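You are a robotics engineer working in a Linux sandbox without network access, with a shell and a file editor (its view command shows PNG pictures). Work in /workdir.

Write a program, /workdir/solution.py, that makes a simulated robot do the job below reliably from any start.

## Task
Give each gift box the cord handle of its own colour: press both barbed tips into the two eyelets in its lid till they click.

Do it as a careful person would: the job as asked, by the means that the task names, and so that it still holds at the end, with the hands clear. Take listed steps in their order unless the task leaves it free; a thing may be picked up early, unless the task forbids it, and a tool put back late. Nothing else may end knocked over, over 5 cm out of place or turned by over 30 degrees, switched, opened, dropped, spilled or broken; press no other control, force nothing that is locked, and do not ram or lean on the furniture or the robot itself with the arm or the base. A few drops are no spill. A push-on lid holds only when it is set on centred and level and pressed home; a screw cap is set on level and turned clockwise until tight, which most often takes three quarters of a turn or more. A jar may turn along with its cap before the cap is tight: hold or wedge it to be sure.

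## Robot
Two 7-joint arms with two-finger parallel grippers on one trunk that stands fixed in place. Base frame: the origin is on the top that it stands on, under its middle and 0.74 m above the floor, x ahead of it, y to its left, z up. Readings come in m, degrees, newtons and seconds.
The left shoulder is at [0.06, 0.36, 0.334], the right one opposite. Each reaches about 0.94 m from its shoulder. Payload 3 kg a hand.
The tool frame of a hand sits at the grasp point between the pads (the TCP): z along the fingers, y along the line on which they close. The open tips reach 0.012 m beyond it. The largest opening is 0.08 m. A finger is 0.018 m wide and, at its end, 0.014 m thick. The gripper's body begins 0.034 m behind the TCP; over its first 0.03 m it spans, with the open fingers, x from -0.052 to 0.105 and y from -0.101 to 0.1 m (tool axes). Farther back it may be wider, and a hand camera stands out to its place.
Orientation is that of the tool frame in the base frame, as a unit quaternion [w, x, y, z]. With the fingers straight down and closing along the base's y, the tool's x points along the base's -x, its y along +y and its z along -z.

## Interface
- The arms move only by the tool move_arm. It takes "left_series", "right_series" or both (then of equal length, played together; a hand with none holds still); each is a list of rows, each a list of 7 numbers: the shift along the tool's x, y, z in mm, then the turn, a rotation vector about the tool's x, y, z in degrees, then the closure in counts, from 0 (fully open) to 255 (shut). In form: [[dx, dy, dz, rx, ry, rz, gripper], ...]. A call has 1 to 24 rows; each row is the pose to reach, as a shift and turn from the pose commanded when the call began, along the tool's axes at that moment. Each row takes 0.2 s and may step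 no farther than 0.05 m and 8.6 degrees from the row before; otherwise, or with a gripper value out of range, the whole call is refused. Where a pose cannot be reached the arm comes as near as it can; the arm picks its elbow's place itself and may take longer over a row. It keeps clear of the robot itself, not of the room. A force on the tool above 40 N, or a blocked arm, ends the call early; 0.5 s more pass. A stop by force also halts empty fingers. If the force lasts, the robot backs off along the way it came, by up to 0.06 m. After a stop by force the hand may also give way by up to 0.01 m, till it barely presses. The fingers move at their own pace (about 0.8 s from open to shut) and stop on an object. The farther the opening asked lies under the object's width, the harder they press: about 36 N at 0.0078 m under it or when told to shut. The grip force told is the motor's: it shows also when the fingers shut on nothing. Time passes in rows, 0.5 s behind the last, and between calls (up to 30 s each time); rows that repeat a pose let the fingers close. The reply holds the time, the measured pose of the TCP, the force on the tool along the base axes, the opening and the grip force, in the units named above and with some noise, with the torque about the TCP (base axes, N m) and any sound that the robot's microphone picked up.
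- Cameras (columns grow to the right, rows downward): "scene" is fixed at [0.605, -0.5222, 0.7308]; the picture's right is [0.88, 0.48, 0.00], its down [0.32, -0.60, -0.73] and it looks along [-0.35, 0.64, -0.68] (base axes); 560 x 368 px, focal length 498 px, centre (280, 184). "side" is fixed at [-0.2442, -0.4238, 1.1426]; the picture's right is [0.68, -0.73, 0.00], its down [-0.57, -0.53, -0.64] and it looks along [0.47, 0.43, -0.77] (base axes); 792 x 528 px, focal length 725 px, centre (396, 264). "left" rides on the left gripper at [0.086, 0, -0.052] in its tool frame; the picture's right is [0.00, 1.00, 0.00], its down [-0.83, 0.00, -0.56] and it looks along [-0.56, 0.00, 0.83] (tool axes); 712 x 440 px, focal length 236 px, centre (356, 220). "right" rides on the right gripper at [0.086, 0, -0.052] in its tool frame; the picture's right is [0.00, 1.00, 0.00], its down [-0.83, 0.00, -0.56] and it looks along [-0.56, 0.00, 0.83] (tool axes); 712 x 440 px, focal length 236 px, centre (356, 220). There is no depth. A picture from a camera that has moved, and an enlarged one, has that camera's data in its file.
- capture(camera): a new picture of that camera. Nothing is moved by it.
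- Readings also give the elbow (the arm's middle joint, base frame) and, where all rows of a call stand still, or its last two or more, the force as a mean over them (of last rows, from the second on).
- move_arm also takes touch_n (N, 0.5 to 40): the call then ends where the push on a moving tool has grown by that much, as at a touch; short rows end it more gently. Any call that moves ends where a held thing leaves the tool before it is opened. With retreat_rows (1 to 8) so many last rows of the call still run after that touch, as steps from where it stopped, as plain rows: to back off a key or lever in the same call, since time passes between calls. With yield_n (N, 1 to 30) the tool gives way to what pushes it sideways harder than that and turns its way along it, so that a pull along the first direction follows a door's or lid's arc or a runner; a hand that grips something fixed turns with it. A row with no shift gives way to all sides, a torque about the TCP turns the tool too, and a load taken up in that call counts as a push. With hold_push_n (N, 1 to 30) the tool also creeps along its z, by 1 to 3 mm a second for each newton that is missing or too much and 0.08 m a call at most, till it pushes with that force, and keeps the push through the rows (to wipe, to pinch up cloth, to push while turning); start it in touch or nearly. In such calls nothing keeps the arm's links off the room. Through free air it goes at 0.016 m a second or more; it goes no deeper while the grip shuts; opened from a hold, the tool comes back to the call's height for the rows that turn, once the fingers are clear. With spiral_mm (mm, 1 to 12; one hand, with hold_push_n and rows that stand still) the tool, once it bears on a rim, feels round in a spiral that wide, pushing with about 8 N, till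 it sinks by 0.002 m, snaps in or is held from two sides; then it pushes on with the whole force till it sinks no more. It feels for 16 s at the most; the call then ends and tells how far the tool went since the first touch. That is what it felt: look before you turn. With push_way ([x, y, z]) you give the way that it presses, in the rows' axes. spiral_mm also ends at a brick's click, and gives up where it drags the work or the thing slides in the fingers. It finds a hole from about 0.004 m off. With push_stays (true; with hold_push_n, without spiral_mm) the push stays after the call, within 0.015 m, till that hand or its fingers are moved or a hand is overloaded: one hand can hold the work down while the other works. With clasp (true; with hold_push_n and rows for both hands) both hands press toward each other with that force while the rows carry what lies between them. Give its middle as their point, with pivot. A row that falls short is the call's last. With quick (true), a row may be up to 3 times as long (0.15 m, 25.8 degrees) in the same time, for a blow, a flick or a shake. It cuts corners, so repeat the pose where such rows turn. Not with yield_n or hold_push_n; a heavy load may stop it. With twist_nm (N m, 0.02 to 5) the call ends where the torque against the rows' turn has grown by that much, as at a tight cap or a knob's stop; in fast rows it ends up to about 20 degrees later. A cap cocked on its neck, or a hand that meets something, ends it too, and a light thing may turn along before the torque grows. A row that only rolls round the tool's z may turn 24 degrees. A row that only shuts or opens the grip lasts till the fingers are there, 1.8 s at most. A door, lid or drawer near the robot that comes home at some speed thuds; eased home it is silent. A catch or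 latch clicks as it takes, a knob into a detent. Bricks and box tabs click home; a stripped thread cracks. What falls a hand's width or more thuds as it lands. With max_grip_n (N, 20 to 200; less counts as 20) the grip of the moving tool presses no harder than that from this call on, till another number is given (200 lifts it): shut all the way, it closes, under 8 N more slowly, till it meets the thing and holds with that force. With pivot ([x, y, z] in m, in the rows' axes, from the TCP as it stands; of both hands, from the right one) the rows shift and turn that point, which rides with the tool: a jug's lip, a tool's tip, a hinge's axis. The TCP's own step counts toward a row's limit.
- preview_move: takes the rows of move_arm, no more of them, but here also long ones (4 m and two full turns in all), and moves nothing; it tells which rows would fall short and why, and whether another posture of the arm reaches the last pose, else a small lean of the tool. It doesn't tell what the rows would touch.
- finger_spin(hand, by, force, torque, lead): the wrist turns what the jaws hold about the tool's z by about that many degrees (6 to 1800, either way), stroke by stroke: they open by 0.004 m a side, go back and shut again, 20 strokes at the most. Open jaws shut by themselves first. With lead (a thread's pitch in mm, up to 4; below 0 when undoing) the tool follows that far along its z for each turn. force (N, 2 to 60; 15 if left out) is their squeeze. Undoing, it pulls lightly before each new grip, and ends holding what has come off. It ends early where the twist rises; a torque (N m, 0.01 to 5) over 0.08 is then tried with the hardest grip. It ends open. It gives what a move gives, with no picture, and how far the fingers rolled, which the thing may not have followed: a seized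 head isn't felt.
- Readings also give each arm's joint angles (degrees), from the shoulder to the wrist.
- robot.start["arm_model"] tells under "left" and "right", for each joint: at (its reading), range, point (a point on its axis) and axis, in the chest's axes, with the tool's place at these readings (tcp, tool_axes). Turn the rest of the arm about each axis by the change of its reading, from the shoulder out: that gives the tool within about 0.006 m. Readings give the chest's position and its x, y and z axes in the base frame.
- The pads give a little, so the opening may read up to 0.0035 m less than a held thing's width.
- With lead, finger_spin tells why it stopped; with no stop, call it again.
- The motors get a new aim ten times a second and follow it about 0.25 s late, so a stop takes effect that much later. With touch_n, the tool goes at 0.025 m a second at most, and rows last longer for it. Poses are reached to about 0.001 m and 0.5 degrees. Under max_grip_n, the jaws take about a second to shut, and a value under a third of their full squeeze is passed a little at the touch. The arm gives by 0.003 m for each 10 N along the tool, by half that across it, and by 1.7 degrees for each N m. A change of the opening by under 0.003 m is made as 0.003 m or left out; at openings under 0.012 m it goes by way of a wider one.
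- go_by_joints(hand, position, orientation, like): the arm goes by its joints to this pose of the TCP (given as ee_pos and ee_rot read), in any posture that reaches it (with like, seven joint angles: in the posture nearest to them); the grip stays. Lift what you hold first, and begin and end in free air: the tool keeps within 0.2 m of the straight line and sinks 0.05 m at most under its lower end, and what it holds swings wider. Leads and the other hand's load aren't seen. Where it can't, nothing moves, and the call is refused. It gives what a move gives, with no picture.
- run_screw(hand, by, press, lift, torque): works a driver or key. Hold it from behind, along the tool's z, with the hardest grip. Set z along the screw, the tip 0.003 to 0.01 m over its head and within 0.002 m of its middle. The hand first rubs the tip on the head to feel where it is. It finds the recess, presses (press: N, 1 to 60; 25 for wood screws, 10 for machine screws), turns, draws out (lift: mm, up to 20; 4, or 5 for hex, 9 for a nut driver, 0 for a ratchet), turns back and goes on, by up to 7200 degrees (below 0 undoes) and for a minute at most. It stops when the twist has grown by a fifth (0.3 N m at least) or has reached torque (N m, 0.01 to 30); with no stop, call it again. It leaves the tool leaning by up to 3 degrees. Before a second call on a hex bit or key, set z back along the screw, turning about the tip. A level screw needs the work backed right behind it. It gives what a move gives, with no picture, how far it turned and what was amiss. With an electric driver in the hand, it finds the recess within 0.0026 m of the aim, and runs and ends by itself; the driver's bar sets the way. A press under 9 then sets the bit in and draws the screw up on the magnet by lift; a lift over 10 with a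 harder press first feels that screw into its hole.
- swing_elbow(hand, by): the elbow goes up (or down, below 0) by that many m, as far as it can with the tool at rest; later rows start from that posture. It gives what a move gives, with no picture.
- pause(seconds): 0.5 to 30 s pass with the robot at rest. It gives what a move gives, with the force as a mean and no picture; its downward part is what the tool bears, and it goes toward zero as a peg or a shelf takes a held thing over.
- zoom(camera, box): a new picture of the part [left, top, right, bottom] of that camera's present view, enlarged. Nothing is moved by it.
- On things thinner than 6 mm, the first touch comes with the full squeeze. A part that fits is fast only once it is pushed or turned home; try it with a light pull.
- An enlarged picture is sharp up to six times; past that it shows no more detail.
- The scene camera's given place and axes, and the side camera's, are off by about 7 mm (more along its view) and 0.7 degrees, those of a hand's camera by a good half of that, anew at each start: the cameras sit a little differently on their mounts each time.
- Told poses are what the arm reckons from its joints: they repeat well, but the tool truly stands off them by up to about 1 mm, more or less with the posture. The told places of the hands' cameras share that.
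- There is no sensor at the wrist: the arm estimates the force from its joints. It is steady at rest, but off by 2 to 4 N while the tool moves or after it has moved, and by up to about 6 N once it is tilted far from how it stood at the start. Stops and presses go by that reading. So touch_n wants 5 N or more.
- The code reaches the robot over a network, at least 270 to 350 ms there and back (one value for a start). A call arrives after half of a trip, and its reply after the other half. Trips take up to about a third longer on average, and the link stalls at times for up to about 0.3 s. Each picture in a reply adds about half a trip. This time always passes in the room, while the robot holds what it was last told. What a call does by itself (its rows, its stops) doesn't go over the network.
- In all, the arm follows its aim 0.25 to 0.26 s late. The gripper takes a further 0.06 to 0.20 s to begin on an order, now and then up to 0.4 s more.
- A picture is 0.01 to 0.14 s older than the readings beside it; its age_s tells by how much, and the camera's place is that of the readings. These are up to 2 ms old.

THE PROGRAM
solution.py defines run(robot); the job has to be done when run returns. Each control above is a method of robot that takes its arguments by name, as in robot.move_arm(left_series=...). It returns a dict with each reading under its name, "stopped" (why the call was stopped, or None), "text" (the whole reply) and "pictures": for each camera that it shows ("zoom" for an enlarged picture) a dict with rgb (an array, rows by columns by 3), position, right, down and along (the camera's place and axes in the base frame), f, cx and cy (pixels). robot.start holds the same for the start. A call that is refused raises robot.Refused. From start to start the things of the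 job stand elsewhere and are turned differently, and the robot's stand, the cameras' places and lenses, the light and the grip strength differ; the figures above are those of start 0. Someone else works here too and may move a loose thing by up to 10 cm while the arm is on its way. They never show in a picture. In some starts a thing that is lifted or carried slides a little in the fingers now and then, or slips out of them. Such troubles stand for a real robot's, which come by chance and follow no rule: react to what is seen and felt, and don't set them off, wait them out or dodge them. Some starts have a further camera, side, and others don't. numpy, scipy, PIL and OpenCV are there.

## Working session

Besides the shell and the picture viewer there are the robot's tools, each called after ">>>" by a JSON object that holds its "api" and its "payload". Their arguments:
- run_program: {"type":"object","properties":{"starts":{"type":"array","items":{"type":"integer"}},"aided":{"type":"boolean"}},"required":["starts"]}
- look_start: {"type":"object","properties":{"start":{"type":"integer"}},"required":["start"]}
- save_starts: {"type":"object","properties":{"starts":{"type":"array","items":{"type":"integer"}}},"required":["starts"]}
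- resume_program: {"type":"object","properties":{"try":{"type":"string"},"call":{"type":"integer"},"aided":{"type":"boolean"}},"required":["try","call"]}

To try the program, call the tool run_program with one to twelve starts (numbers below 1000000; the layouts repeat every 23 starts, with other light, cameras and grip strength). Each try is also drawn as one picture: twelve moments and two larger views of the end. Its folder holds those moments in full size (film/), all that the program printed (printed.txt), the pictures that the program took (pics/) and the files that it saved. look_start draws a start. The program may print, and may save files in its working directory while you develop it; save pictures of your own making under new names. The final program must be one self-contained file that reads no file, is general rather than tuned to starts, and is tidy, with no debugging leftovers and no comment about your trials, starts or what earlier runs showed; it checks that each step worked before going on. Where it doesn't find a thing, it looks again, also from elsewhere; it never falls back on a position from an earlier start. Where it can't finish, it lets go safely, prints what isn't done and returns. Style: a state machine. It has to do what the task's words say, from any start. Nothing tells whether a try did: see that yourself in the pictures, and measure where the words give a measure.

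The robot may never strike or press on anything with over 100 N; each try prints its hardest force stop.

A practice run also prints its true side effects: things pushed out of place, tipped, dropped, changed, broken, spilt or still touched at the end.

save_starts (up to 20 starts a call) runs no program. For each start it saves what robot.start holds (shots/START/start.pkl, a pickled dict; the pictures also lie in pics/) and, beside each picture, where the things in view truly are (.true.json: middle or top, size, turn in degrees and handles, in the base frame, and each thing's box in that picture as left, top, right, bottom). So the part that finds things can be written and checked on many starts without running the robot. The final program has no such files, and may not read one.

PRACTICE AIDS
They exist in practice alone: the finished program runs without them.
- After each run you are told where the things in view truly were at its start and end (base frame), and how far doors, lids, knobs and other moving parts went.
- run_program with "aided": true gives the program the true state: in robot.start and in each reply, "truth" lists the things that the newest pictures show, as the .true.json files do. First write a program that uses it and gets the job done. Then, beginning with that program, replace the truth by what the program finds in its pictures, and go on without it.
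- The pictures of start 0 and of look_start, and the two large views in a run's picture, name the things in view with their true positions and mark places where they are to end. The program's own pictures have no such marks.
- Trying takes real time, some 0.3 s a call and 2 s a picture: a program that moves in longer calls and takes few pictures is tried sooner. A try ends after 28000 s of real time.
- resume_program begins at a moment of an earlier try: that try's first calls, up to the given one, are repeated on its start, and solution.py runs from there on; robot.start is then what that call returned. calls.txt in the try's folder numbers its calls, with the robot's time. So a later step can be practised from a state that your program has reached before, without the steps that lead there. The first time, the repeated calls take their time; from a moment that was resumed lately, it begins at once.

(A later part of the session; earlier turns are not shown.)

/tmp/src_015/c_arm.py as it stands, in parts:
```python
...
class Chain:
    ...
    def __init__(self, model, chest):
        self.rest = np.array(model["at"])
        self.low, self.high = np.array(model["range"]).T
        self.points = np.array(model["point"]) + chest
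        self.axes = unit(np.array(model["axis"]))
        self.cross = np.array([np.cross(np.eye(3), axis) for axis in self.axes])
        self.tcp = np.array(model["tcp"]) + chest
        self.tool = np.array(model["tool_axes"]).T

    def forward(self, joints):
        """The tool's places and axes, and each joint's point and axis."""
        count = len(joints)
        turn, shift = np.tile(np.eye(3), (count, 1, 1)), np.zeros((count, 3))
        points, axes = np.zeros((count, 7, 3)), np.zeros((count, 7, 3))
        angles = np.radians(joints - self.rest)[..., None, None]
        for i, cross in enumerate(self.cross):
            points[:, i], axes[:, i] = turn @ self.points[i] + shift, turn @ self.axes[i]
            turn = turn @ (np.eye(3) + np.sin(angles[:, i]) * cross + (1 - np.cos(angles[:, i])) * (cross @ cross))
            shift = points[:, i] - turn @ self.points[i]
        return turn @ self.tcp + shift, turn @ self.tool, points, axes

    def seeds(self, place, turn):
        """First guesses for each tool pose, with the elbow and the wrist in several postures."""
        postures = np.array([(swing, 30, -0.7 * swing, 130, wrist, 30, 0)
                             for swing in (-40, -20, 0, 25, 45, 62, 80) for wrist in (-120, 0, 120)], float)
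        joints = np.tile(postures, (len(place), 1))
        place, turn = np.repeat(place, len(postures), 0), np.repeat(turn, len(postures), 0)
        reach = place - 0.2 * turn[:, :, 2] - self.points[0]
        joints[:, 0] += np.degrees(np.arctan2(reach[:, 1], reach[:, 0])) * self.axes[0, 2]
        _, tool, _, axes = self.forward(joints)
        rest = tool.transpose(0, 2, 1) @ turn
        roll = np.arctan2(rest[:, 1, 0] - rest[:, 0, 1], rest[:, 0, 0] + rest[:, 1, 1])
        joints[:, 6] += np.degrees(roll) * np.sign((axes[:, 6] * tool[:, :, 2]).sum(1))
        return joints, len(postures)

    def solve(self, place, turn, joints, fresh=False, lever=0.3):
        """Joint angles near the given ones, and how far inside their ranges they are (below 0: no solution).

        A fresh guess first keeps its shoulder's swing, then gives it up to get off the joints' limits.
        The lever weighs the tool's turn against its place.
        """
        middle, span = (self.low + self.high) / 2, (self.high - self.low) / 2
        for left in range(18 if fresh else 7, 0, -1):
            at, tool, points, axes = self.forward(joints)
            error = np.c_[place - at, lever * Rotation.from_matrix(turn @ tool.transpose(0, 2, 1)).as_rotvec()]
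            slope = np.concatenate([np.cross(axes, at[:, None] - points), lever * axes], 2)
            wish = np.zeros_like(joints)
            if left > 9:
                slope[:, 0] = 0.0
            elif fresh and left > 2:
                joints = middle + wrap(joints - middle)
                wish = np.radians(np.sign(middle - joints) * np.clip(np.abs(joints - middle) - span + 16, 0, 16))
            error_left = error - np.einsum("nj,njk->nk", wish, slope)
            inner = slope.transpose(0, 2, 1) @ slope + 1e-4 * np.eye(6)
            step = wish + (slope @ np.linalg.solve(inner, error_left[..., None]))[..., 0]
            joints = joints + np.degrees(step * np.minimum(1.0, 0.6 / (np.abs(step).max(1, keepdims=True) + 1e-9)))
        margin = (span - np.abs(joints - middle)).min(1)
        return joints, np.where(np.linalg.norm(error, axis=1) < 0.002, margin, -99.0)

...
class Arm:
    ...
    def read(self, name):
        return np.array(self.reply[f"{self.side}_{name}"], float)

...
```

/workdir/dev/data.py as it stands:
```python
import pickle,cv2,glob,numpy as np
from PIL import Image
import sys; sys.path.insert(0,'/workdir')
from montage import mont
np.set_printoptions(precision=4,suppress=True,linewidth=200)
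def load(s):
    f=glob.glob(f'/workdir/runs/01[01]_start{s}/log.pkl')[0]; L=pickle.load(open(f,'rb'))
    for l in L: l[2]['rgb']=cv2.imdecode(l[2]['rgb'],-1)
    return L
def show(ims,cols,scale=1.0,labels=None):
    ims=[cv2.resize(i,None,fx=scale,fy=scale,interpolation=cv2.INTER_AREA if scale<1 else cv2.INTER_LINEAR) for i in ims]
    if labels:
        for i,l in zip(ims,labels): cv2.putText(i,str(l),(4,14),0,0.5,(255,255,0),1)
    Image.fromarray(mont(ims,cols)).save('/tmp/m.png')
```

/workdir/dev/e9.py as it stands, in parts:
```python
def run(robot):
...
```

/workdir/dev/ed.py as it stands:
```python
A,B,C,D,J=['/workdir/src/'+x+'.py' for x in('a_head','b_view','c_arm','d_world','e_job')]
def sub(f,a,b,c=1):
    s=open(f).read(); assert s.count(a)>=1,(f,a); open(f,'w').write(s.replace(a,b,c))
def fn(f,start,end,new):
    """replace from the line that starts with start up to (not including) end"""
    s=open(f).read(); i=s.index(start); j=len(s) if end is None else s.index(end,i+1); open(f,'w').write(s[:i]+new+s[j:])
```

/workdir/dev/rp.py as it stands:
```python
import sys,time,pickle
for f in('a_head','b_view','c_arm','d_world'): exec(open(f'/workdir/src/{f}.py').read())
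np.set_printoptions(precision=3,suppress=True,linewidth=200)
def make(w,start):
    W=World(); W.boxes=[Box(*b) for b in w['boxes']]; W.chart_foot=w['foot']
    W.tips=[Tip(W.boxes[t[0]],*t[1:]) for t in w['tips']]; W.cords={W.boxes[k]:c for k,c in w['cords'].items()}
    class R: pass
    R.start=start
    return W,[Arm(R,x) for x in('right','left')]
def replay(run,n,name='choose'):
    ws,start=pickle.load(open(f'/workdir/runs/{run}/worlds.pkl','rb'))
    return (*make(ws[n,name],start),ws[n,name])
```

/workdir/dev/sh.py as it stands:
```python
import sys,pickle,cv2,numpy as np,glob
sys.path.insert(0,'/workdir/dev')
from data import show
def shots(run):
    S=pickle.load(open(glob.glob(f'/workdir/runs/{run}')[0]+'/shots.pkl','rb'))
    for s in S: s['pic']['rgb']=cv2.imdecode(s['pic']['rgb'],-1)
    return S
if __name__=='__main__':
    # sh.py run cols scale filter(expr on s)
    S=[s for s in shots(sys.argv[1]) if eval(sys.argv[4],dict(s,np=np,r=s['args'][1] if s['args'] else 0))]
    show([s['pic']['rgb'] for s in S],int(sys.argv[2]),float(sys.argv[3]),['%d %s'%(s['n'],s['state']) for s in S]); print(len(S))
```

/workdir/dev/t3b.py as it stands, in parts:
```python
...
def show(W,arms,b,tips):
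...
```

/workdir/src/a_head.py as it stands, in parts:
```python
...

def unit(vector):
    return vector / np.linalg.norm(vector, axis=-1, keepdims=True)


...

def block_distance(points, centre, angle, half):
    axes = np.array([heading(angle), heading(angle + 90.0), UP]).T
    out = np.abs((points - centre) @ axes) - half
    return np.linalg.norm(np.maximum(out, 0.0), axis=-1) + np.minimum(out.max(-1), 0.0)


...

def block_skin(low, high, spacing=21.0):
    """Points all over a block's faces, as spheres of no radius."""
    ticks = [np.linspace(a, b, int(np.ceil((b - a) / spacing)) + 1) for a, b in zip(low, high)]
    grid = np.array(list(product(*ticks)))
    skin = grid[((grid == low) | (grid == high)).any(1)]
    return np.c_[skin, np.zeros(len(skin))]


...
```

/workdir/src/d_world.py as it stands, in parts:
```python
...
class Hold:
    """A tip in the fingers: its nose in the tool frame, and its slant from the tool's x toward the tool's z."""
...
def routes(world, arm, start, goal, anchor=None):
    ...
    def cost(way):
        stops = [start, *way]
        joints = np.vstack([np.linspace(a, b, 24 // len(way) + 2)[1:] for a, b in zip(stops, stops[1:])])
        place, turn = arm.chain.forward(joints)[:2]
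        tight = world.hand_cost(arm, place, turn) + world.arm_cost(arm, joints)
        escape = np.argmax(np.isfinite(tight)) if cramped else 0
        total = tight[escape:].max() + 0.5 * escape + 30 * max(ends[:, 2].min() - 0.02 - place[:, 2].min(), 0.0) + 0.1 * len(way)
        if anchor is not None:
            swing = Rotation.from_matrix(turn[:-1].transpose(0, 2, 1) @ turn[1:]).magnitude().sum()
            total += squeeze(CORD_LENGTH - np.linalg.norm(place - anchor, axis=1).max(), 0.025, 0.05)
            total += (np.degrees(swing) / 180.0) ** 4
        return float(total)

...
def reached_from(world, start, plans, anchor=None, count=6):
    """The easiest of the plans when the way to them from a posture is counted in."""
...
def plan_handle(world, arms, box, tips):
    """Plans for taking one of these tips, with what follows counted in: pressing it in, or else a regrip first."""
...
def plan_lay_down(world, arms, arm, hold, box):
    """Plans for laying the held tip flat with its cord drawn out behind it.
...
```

View /workdir/runs/016_start5/film.png

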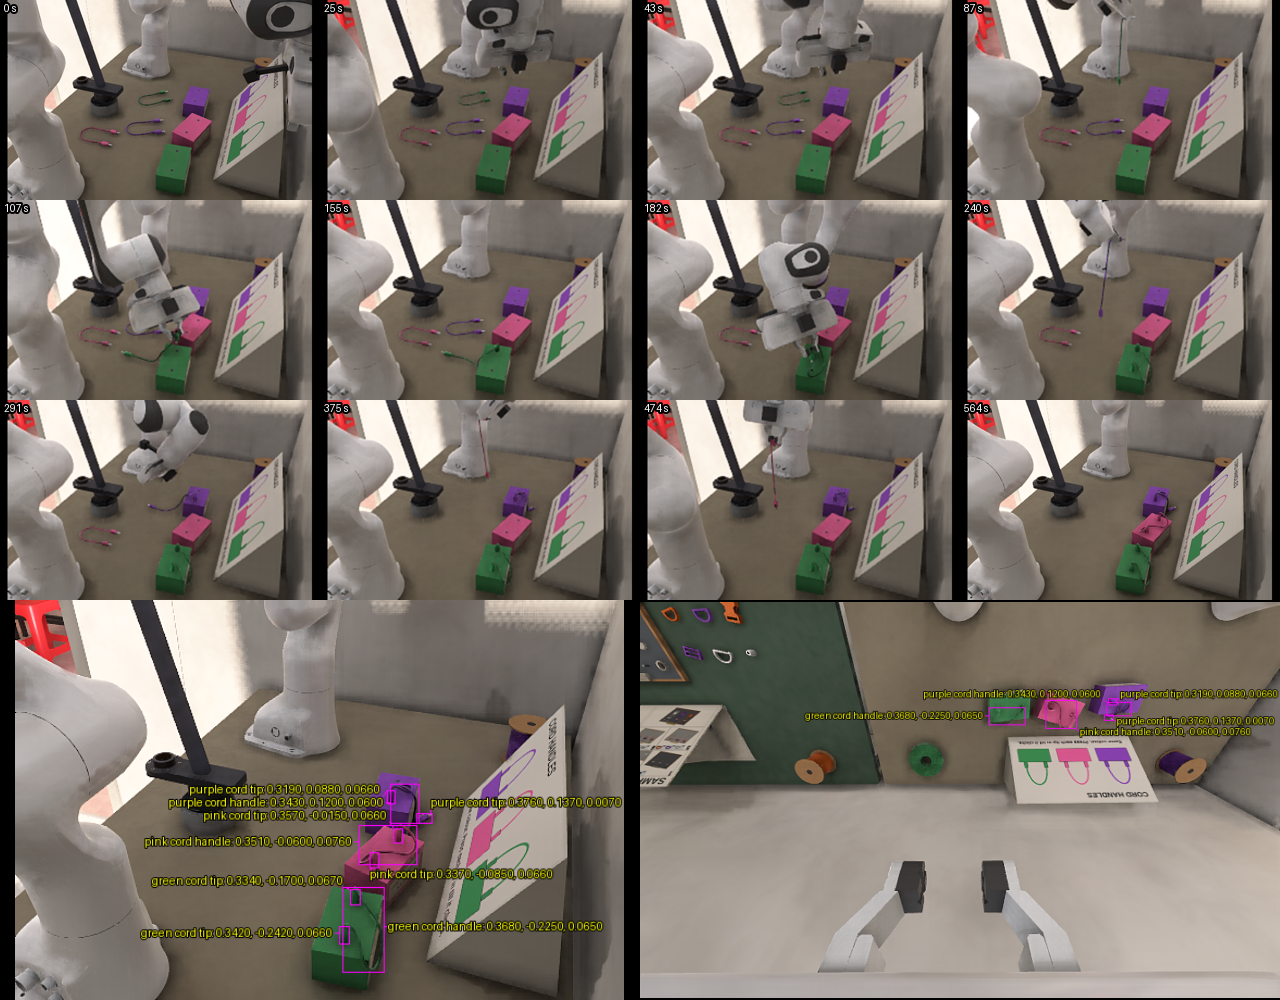

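```bash
cd /workdir; export OMP_NUM_THREADS=1; cat > /tmp/prof.py <<'E'
import sys; sys.path.insert(0,'/workdir/dev')
from rp import *
import cProfile,pstats
ws,start=pickle.load(open('/workdir/runs/016_start0/worlds.pkl','rb')); print(list(ws))
def go():
    for key in list(ws)[:9]:
        W,arms=make(ws[key],start); w=ws[key]; t0=time.time()
        if key[1]=='choose':
            for b in W.boxes:
                tips=[t for t in W.tips if t.box is b]
                if tips: plan_handle(W,arms,b,tips)
        elif key[1]=='lay_down':
            arm=arms[w['side']=='left']; b=W.boxes[w['box']]
            reached_from(W,w['joints'],plan_lay_down(W,arms,arm,Hold(*w['hold']),b),b.anchor,12)
        else: continue
        print(key,round(time.time()-t0,1))
cProfile.run('go()','/tmp/p.out'); pstats.Stats('/tmp/p.out').sort_stats('tottime').print_stats(16); pstats.Stats('/tmp/p.out').sort_stats('cumtime').print_stats(22)
E
python /tmp/prof.py 2>&1 | cut -c1-170 | grep -v '^$'; python -c "
import numpy,scipy,cv2;print(numpy.__version__,scipy.__version__,cv2.__version__)"; python --version
```

```text
[(30, 'choose'), (42, 'carry'), (66, 'choose'), (78, 'carry'), (100, 'choose'), (111, 'carry'), (113, 'lay_down'), (122, 'carry'), (146, 'choose'), (158, 'carry'), (160, 
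(30, 'choose') 21.1
(66, 'choose') 12.7
(100, 'choose') 7.4
(113, 'lay_down') 5.2
(146, 'choose') 6.7
Fri Dec 25 06:08:13 2026    /tmp/p.out
         13788521 function calls (13787121 primitive calls) in 53.009 seconds
   Ordered by: internal time
   List reduced from 254 to 16 due to restriction <16>
   ncalls  tottime  percall  cumtime  percall filename:lineno(function)
    18458   11.329    0.001   11.884    0.001 <string>:17(forward)
   220129    8.199    0.000    8.199    0.000 {method 'reduce' of 'numpy.ufunc' objects}
     1716    5.762    0.003   30.807    0.018 <string>:43(solve)
    50484    4.016    0.000    7.239    0.000 <string>:127(rod_distance)
    31136    1.985    0.000    7.911    0.000 <string>:121(block_distance)
   206069    0.755    0.000    2.057    0.000 <string>:66(heading)
    37770    0.384    0.000    1.456    0.000 <string>:84(lean)
Fri Dec 25 06:08:13 2026    /tmp/p.out
         13788521 function calls (13787121 primitive calls) in 53.009 seconds
   Ordered by: cumulative time
   List reduced from 254 to 22 due to restriction <22>
   ncalls  tottime  percall  cumtime  percall filename:lineno(function)
        1    0.000    0.000   53.012   53.012 {built-in method builtins.exec}
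        1    0.000    0.000   53.012   53.012 <string>:1(<module>)
        1    0.002    0.002   53.012   53.012 /tmp/prof.py:5(go)
       11    0.001    0.000   47.799    4.345 <string>:373(plan_handle)
       12    0.009    0.001   45.920    3.827 <string>:359(plan_presses)
      407    0.225    0.001   45.659    0.112 <string>:162(rate)
     1716    5.762    0.003   30.807    0.018 <string>:43(solve)
       42    0.063    0.002   28.531    0.679 <string>:308(plan_first_eyelet)
     7784    0.311    0.000   16.214    0.002 <string>:90(distance)
        7    0.003    0.000   15.201    2.172 <string>:342(lay_outs)
       14    0.014    0.001   14.941    1.067 <string>:327(second_tip_costs)
     2315    0.317    0.000   12.906    0.006 <string>:106(hand_cost)
    18458   11.329    0.001   11.884    0.001 <string>:17(forward)
   220129    8.199    0.000    8.199    0.000 {method 'reduce' of 'numpy.ufunc' objects}
      114    0.011    0.000    8.151    0.071 <string>:298(plan_last_eyelet)
       50    0.004    0.000    7.988    0.160 <string>:291(plan_any_take)
    31136    1.985    0.000    7.911    0.000 <string>:121(block_distance)
    50484    4.016    0.000    7.239    0.000 <string>:127(rod_distance)
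        1    0.005    0.005    4.833    4.833 <string>:403(plan_lay_down)
     1948    0.020    0.000    4.577    0.002 <string>:128(arm_cost)
2.3.5 1.16.1 4.12.0
Python 3.13.15
```

```bash
cd /workdir; python - <<'E'
import sys; sys.path.insert(0,'/workdir/dev')
from sh import *
ims=[];lab=[]
for run in ('016_start5','016_start7'):
    for s in shots(run):
        if s['state']=='aim' and s['args'] and abs(s['args'][1]-0.02)<1e-9: ims.append(s['pic']['rgb']); lab.append('%s %d'%(run[-1],s['n']))
show(ims,4,0.45,lab); print(len(ims))
# who moved what: tips that jump while the hand is far away
import glob,os
for run in sorted(glob.glob('/workdir/runs/01[2-6]*')):
    if not os.path.exists(run+'/shots.pkl'): continue
    S=pickle.load(open(run+'/shots.pkl','rb')); first={}
    out=[]
    for s in S:
        if s['state']=='grasp': break
        for t in s['truth'] or []:
            if 'handle' in t['name'] or 'box' in t['name']:
                c=np.array(t['centre']); k=t['name']
                if k in first and np.abs(c-first[k]).max()>0.006: out.append((s['n'],s['state'],k,first[k],c))
                first[k]=c
    print(os.path.basename(run),out)
E
```

```text
12
012_start0 []
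012_start4 []
013_start0 []
013_start1 []
013_start2 []
013_start3 []
013_start5 []
013_start6 []
013_start7 []
013_start8 []
014_start0 []
014_start7 []
015_start0 []
015_start3 []
016_start0 []
016_start5 []
016_start7 []
016_start8 []
```

View /tmp/m.png

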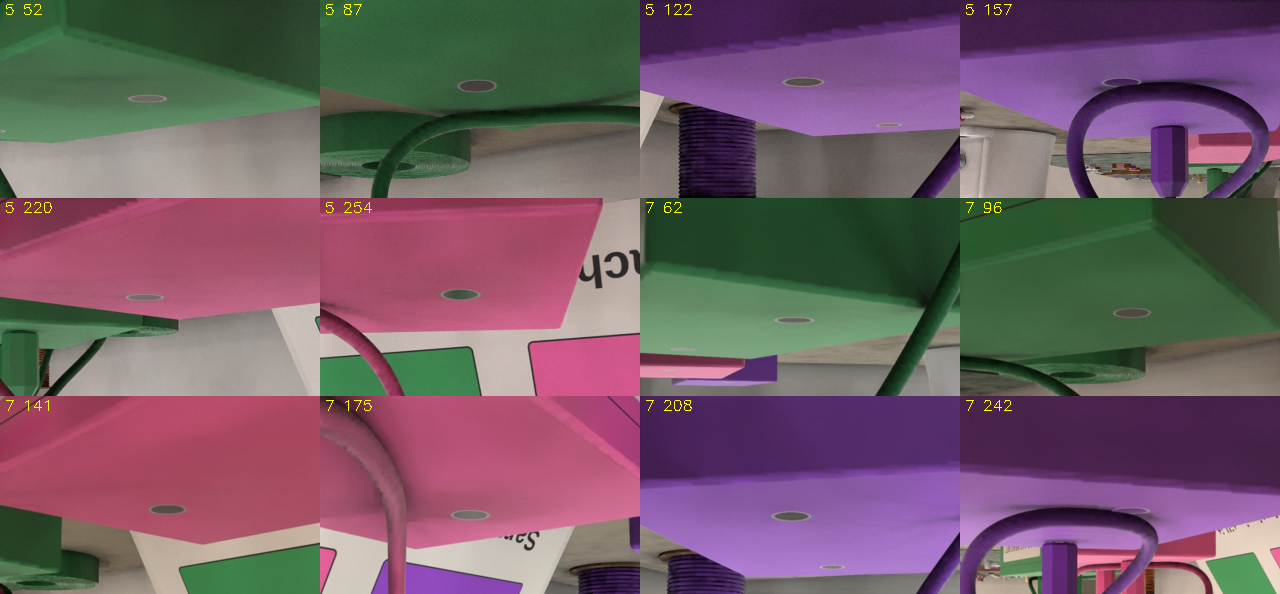

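```bash
cd /workdir; cp -r src /tmp/src_016; export OMP_NUM_THREADS=1; cat > /tmp/ed1.py <<'E'
import sys; sys.path.insert(0,'/workdir/dev')
from ed import *
# --- faster geometry
sub(A,'''def unit(vector):
    return vector / np.linalg.norm(vector, axis=-1, keepdims=True)
''','''def length(vector):
    return np.sqrt(np.einsum("...i,...i", vector, vector))


def unit(vector):
    return vector / length(vector)[..., None]
''')
fn(A,'def block_distance','def block_skin','''def spin_of(turns):
    """The rotation vectors of rotation matrices, in radians."""
    sine = (turns[..., [2, 0, 1], [1, 2, 0]] - turns[..., [1, 2, 0], [2, 0, 1]]) / 2
    size = length(sine) + 1e-12
    return sine * (np.arctan2(size, (np.einsum("...ii", turns) - 1) / 2) / size)[..., None]


def block_distance(points, centre, angle, half):
    x, y, z = np.moveaxis(points - centre, -1, 0)
    cos, sin = np.cos(np.radians(angle)), np.sin(np.radians(angle))
    out = np.abs([cos * x + sin * y, cos * y - sin * x, z]) - np.reshape(half, (3,) + (1,) * x.ndim)
    return np.sqrt((np.maximum(out, 0.0) ** 2).sum(0)) + np.minimum(out.max(0), 0.0)


def rod_distance(points, start, end, radius):
    offset, way = points - np.asarray(start, float), np.subtract(end, start)
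    along, size = offset @ way, way @ way + 1e-12
    share = np.clip(along / size, 0.0, 1.0)
    return np.sqrt(np.abs(np.einsum("...i,...i", offset, offset) + share * (share * size - 2 * along))) - radius


''')
sub(C,'''        self.cross = np.array([np.cross(np.eye(3), axis) for axis in self.axes])
''','''        crosses = [np.cross(np.eye(3), axis) for axis in self.axes]
        self.terms = [np.c_[cross, cross @ cross, *line] for cross, *line in zip(crosses, self.points, self.axes)]
''')
fn(C,'        count = len(joints)\n','    def seeds','''        count = len(joints)
        turn, shift = np.eye(3)[..., None].repeat(count, 2), np.zeros((3, count))
        points, axes = np.zeros((7, 3, count)), np.zeros((7, 3, count))
        for i, angle in enumerate(np.radians(joints - self.rest).T):
            terms = self.terms[i].T @ turn
            points[i], axes[i] = terms[:, 6] + shift, terms[:, 7]
            turn = turn + np.sin(angle) * terms[:, :3] + (1 - np.cos(angle)) * terms[:, 3:6]
            shift = points[i] - self.points[i] @ turn
        return [np.moveaxis(part, -1, 0) for part in (self.tcp @ turn + shift, self.tool.T @ turn, points, axes)]

''')
sub(C,'''        for left in range(18 if fresh else 7, 0, -1):''','''        for left in range(16 if fresh else 6, 0, -1):''')
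sub(C,'lever * Rotation.from_matrix(turn @ tool.transpose(0, 2, 1)).as_rotvec()]','lever * spin_of(turn @ tool.transpose(0, 2, 1))]')
sub(C,'np.where(np.linalg.norm(error, axis=1) < 0.002','np.where(length(error) < 0.002')
sub(D,'swing = Rotation.from_matrix(turn[:-1].transpose(0, 2, 1) @ turn[1:]).magnitude().sum()','swing = length(spin_of(turn[:-1].transpose(0, 2, 1) @ turn[1:])).sum()')
E
python /tmp/ed1.py; sed -i 's/range(16 if fresh else 6, 0, -1)/range(18 if fresh else 7, 0, -1)/' src/c_arm.py; python /tmp/prof.py 2>&1 | cut -c1-150 | grep -v '^$' | sed -n '2,22p'; python - <<'E'
import sys,pickle; sys.path.insert(0,'/workdir/dev')
import numpy as np
def lib(d):
    g={}
    for f in('a_head','b_view','c_arm','d_world'): exec(open(f'{d}/{f}.py').read(),g)
    return g
o,n=lib('/tmp/src_016'),lib('/workdir/src')
st=pickle.load(open('/workdir/shots/0/start.pkl','rb'))
q=np.random.uniform(-100,100,(5,7))
a,b=[g['Chain'](st['arm_model']['right'],np.array(st['chest position'])).forward(q) for g in(o,n)]
print([np.abs(x-y).max() for x,y in zip(a,b)])
p=np.random.randn(4,5,3)*.1
print(np.abs(o['block_distance'](p,(0,0,.03),30.,o['BOX_HALF'])-n['block_distance'](p,(0,0,.03),30.,o['BOX_HALF'])).max(),np.abs(o['rod_distance'](p,(0,0,0),(.1,0,.1),.01)-n['rod_distance'](p,(0,0,0),(.1,0,.1),.01)).max())
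E
```

```text
(30, 'choose') 8.6
(66, 'choose') 5.5
(100, 'choose') 3.3
(113, 'lay_down') 3.0
(146, 'choose') 3.1
Fri Dec 25 06:11:56 2026    /tmp/p.out
         13015270 function calls (13004590 primitive calls) in 23.493 seconds
   Ordered by: internal time
   List reduced from 241 to 16 due to restriction <16>
   ncalls  tottime  percall  cumtime  percall filename:lineno(function)
    18458    3.728    0.000    4.461    0.000 <string>:18(forward)
     1716    2.766    0.002   11.347    0.007 <string>:44(solve)
    50484    2.225    0.000    3.389    0.000 <string>:139(rod_distance)
    31136    1.990    0.000    2.598    0.000 <string>:132(block_distance)
   100371    1.206    0.000    1.206    0.000 {built-in method numpy._core._multiarray_umath.c_einsum}
   103707    0.867    0.000    0.867    0.000 {method 'reduce' of 'numpy.ufunc' objects}
   143797    0.534    0.000    1.452    0.000 <string>:66(heading)
[np.float64(2.7755575615628914e-16), np.float64(1.0269562977782698e-15), np.float64(2.7755575615628914e-16), np.float64(6.938893903907228e-16)]
5.551115123125783e-17 1.691250611779438e-11
```

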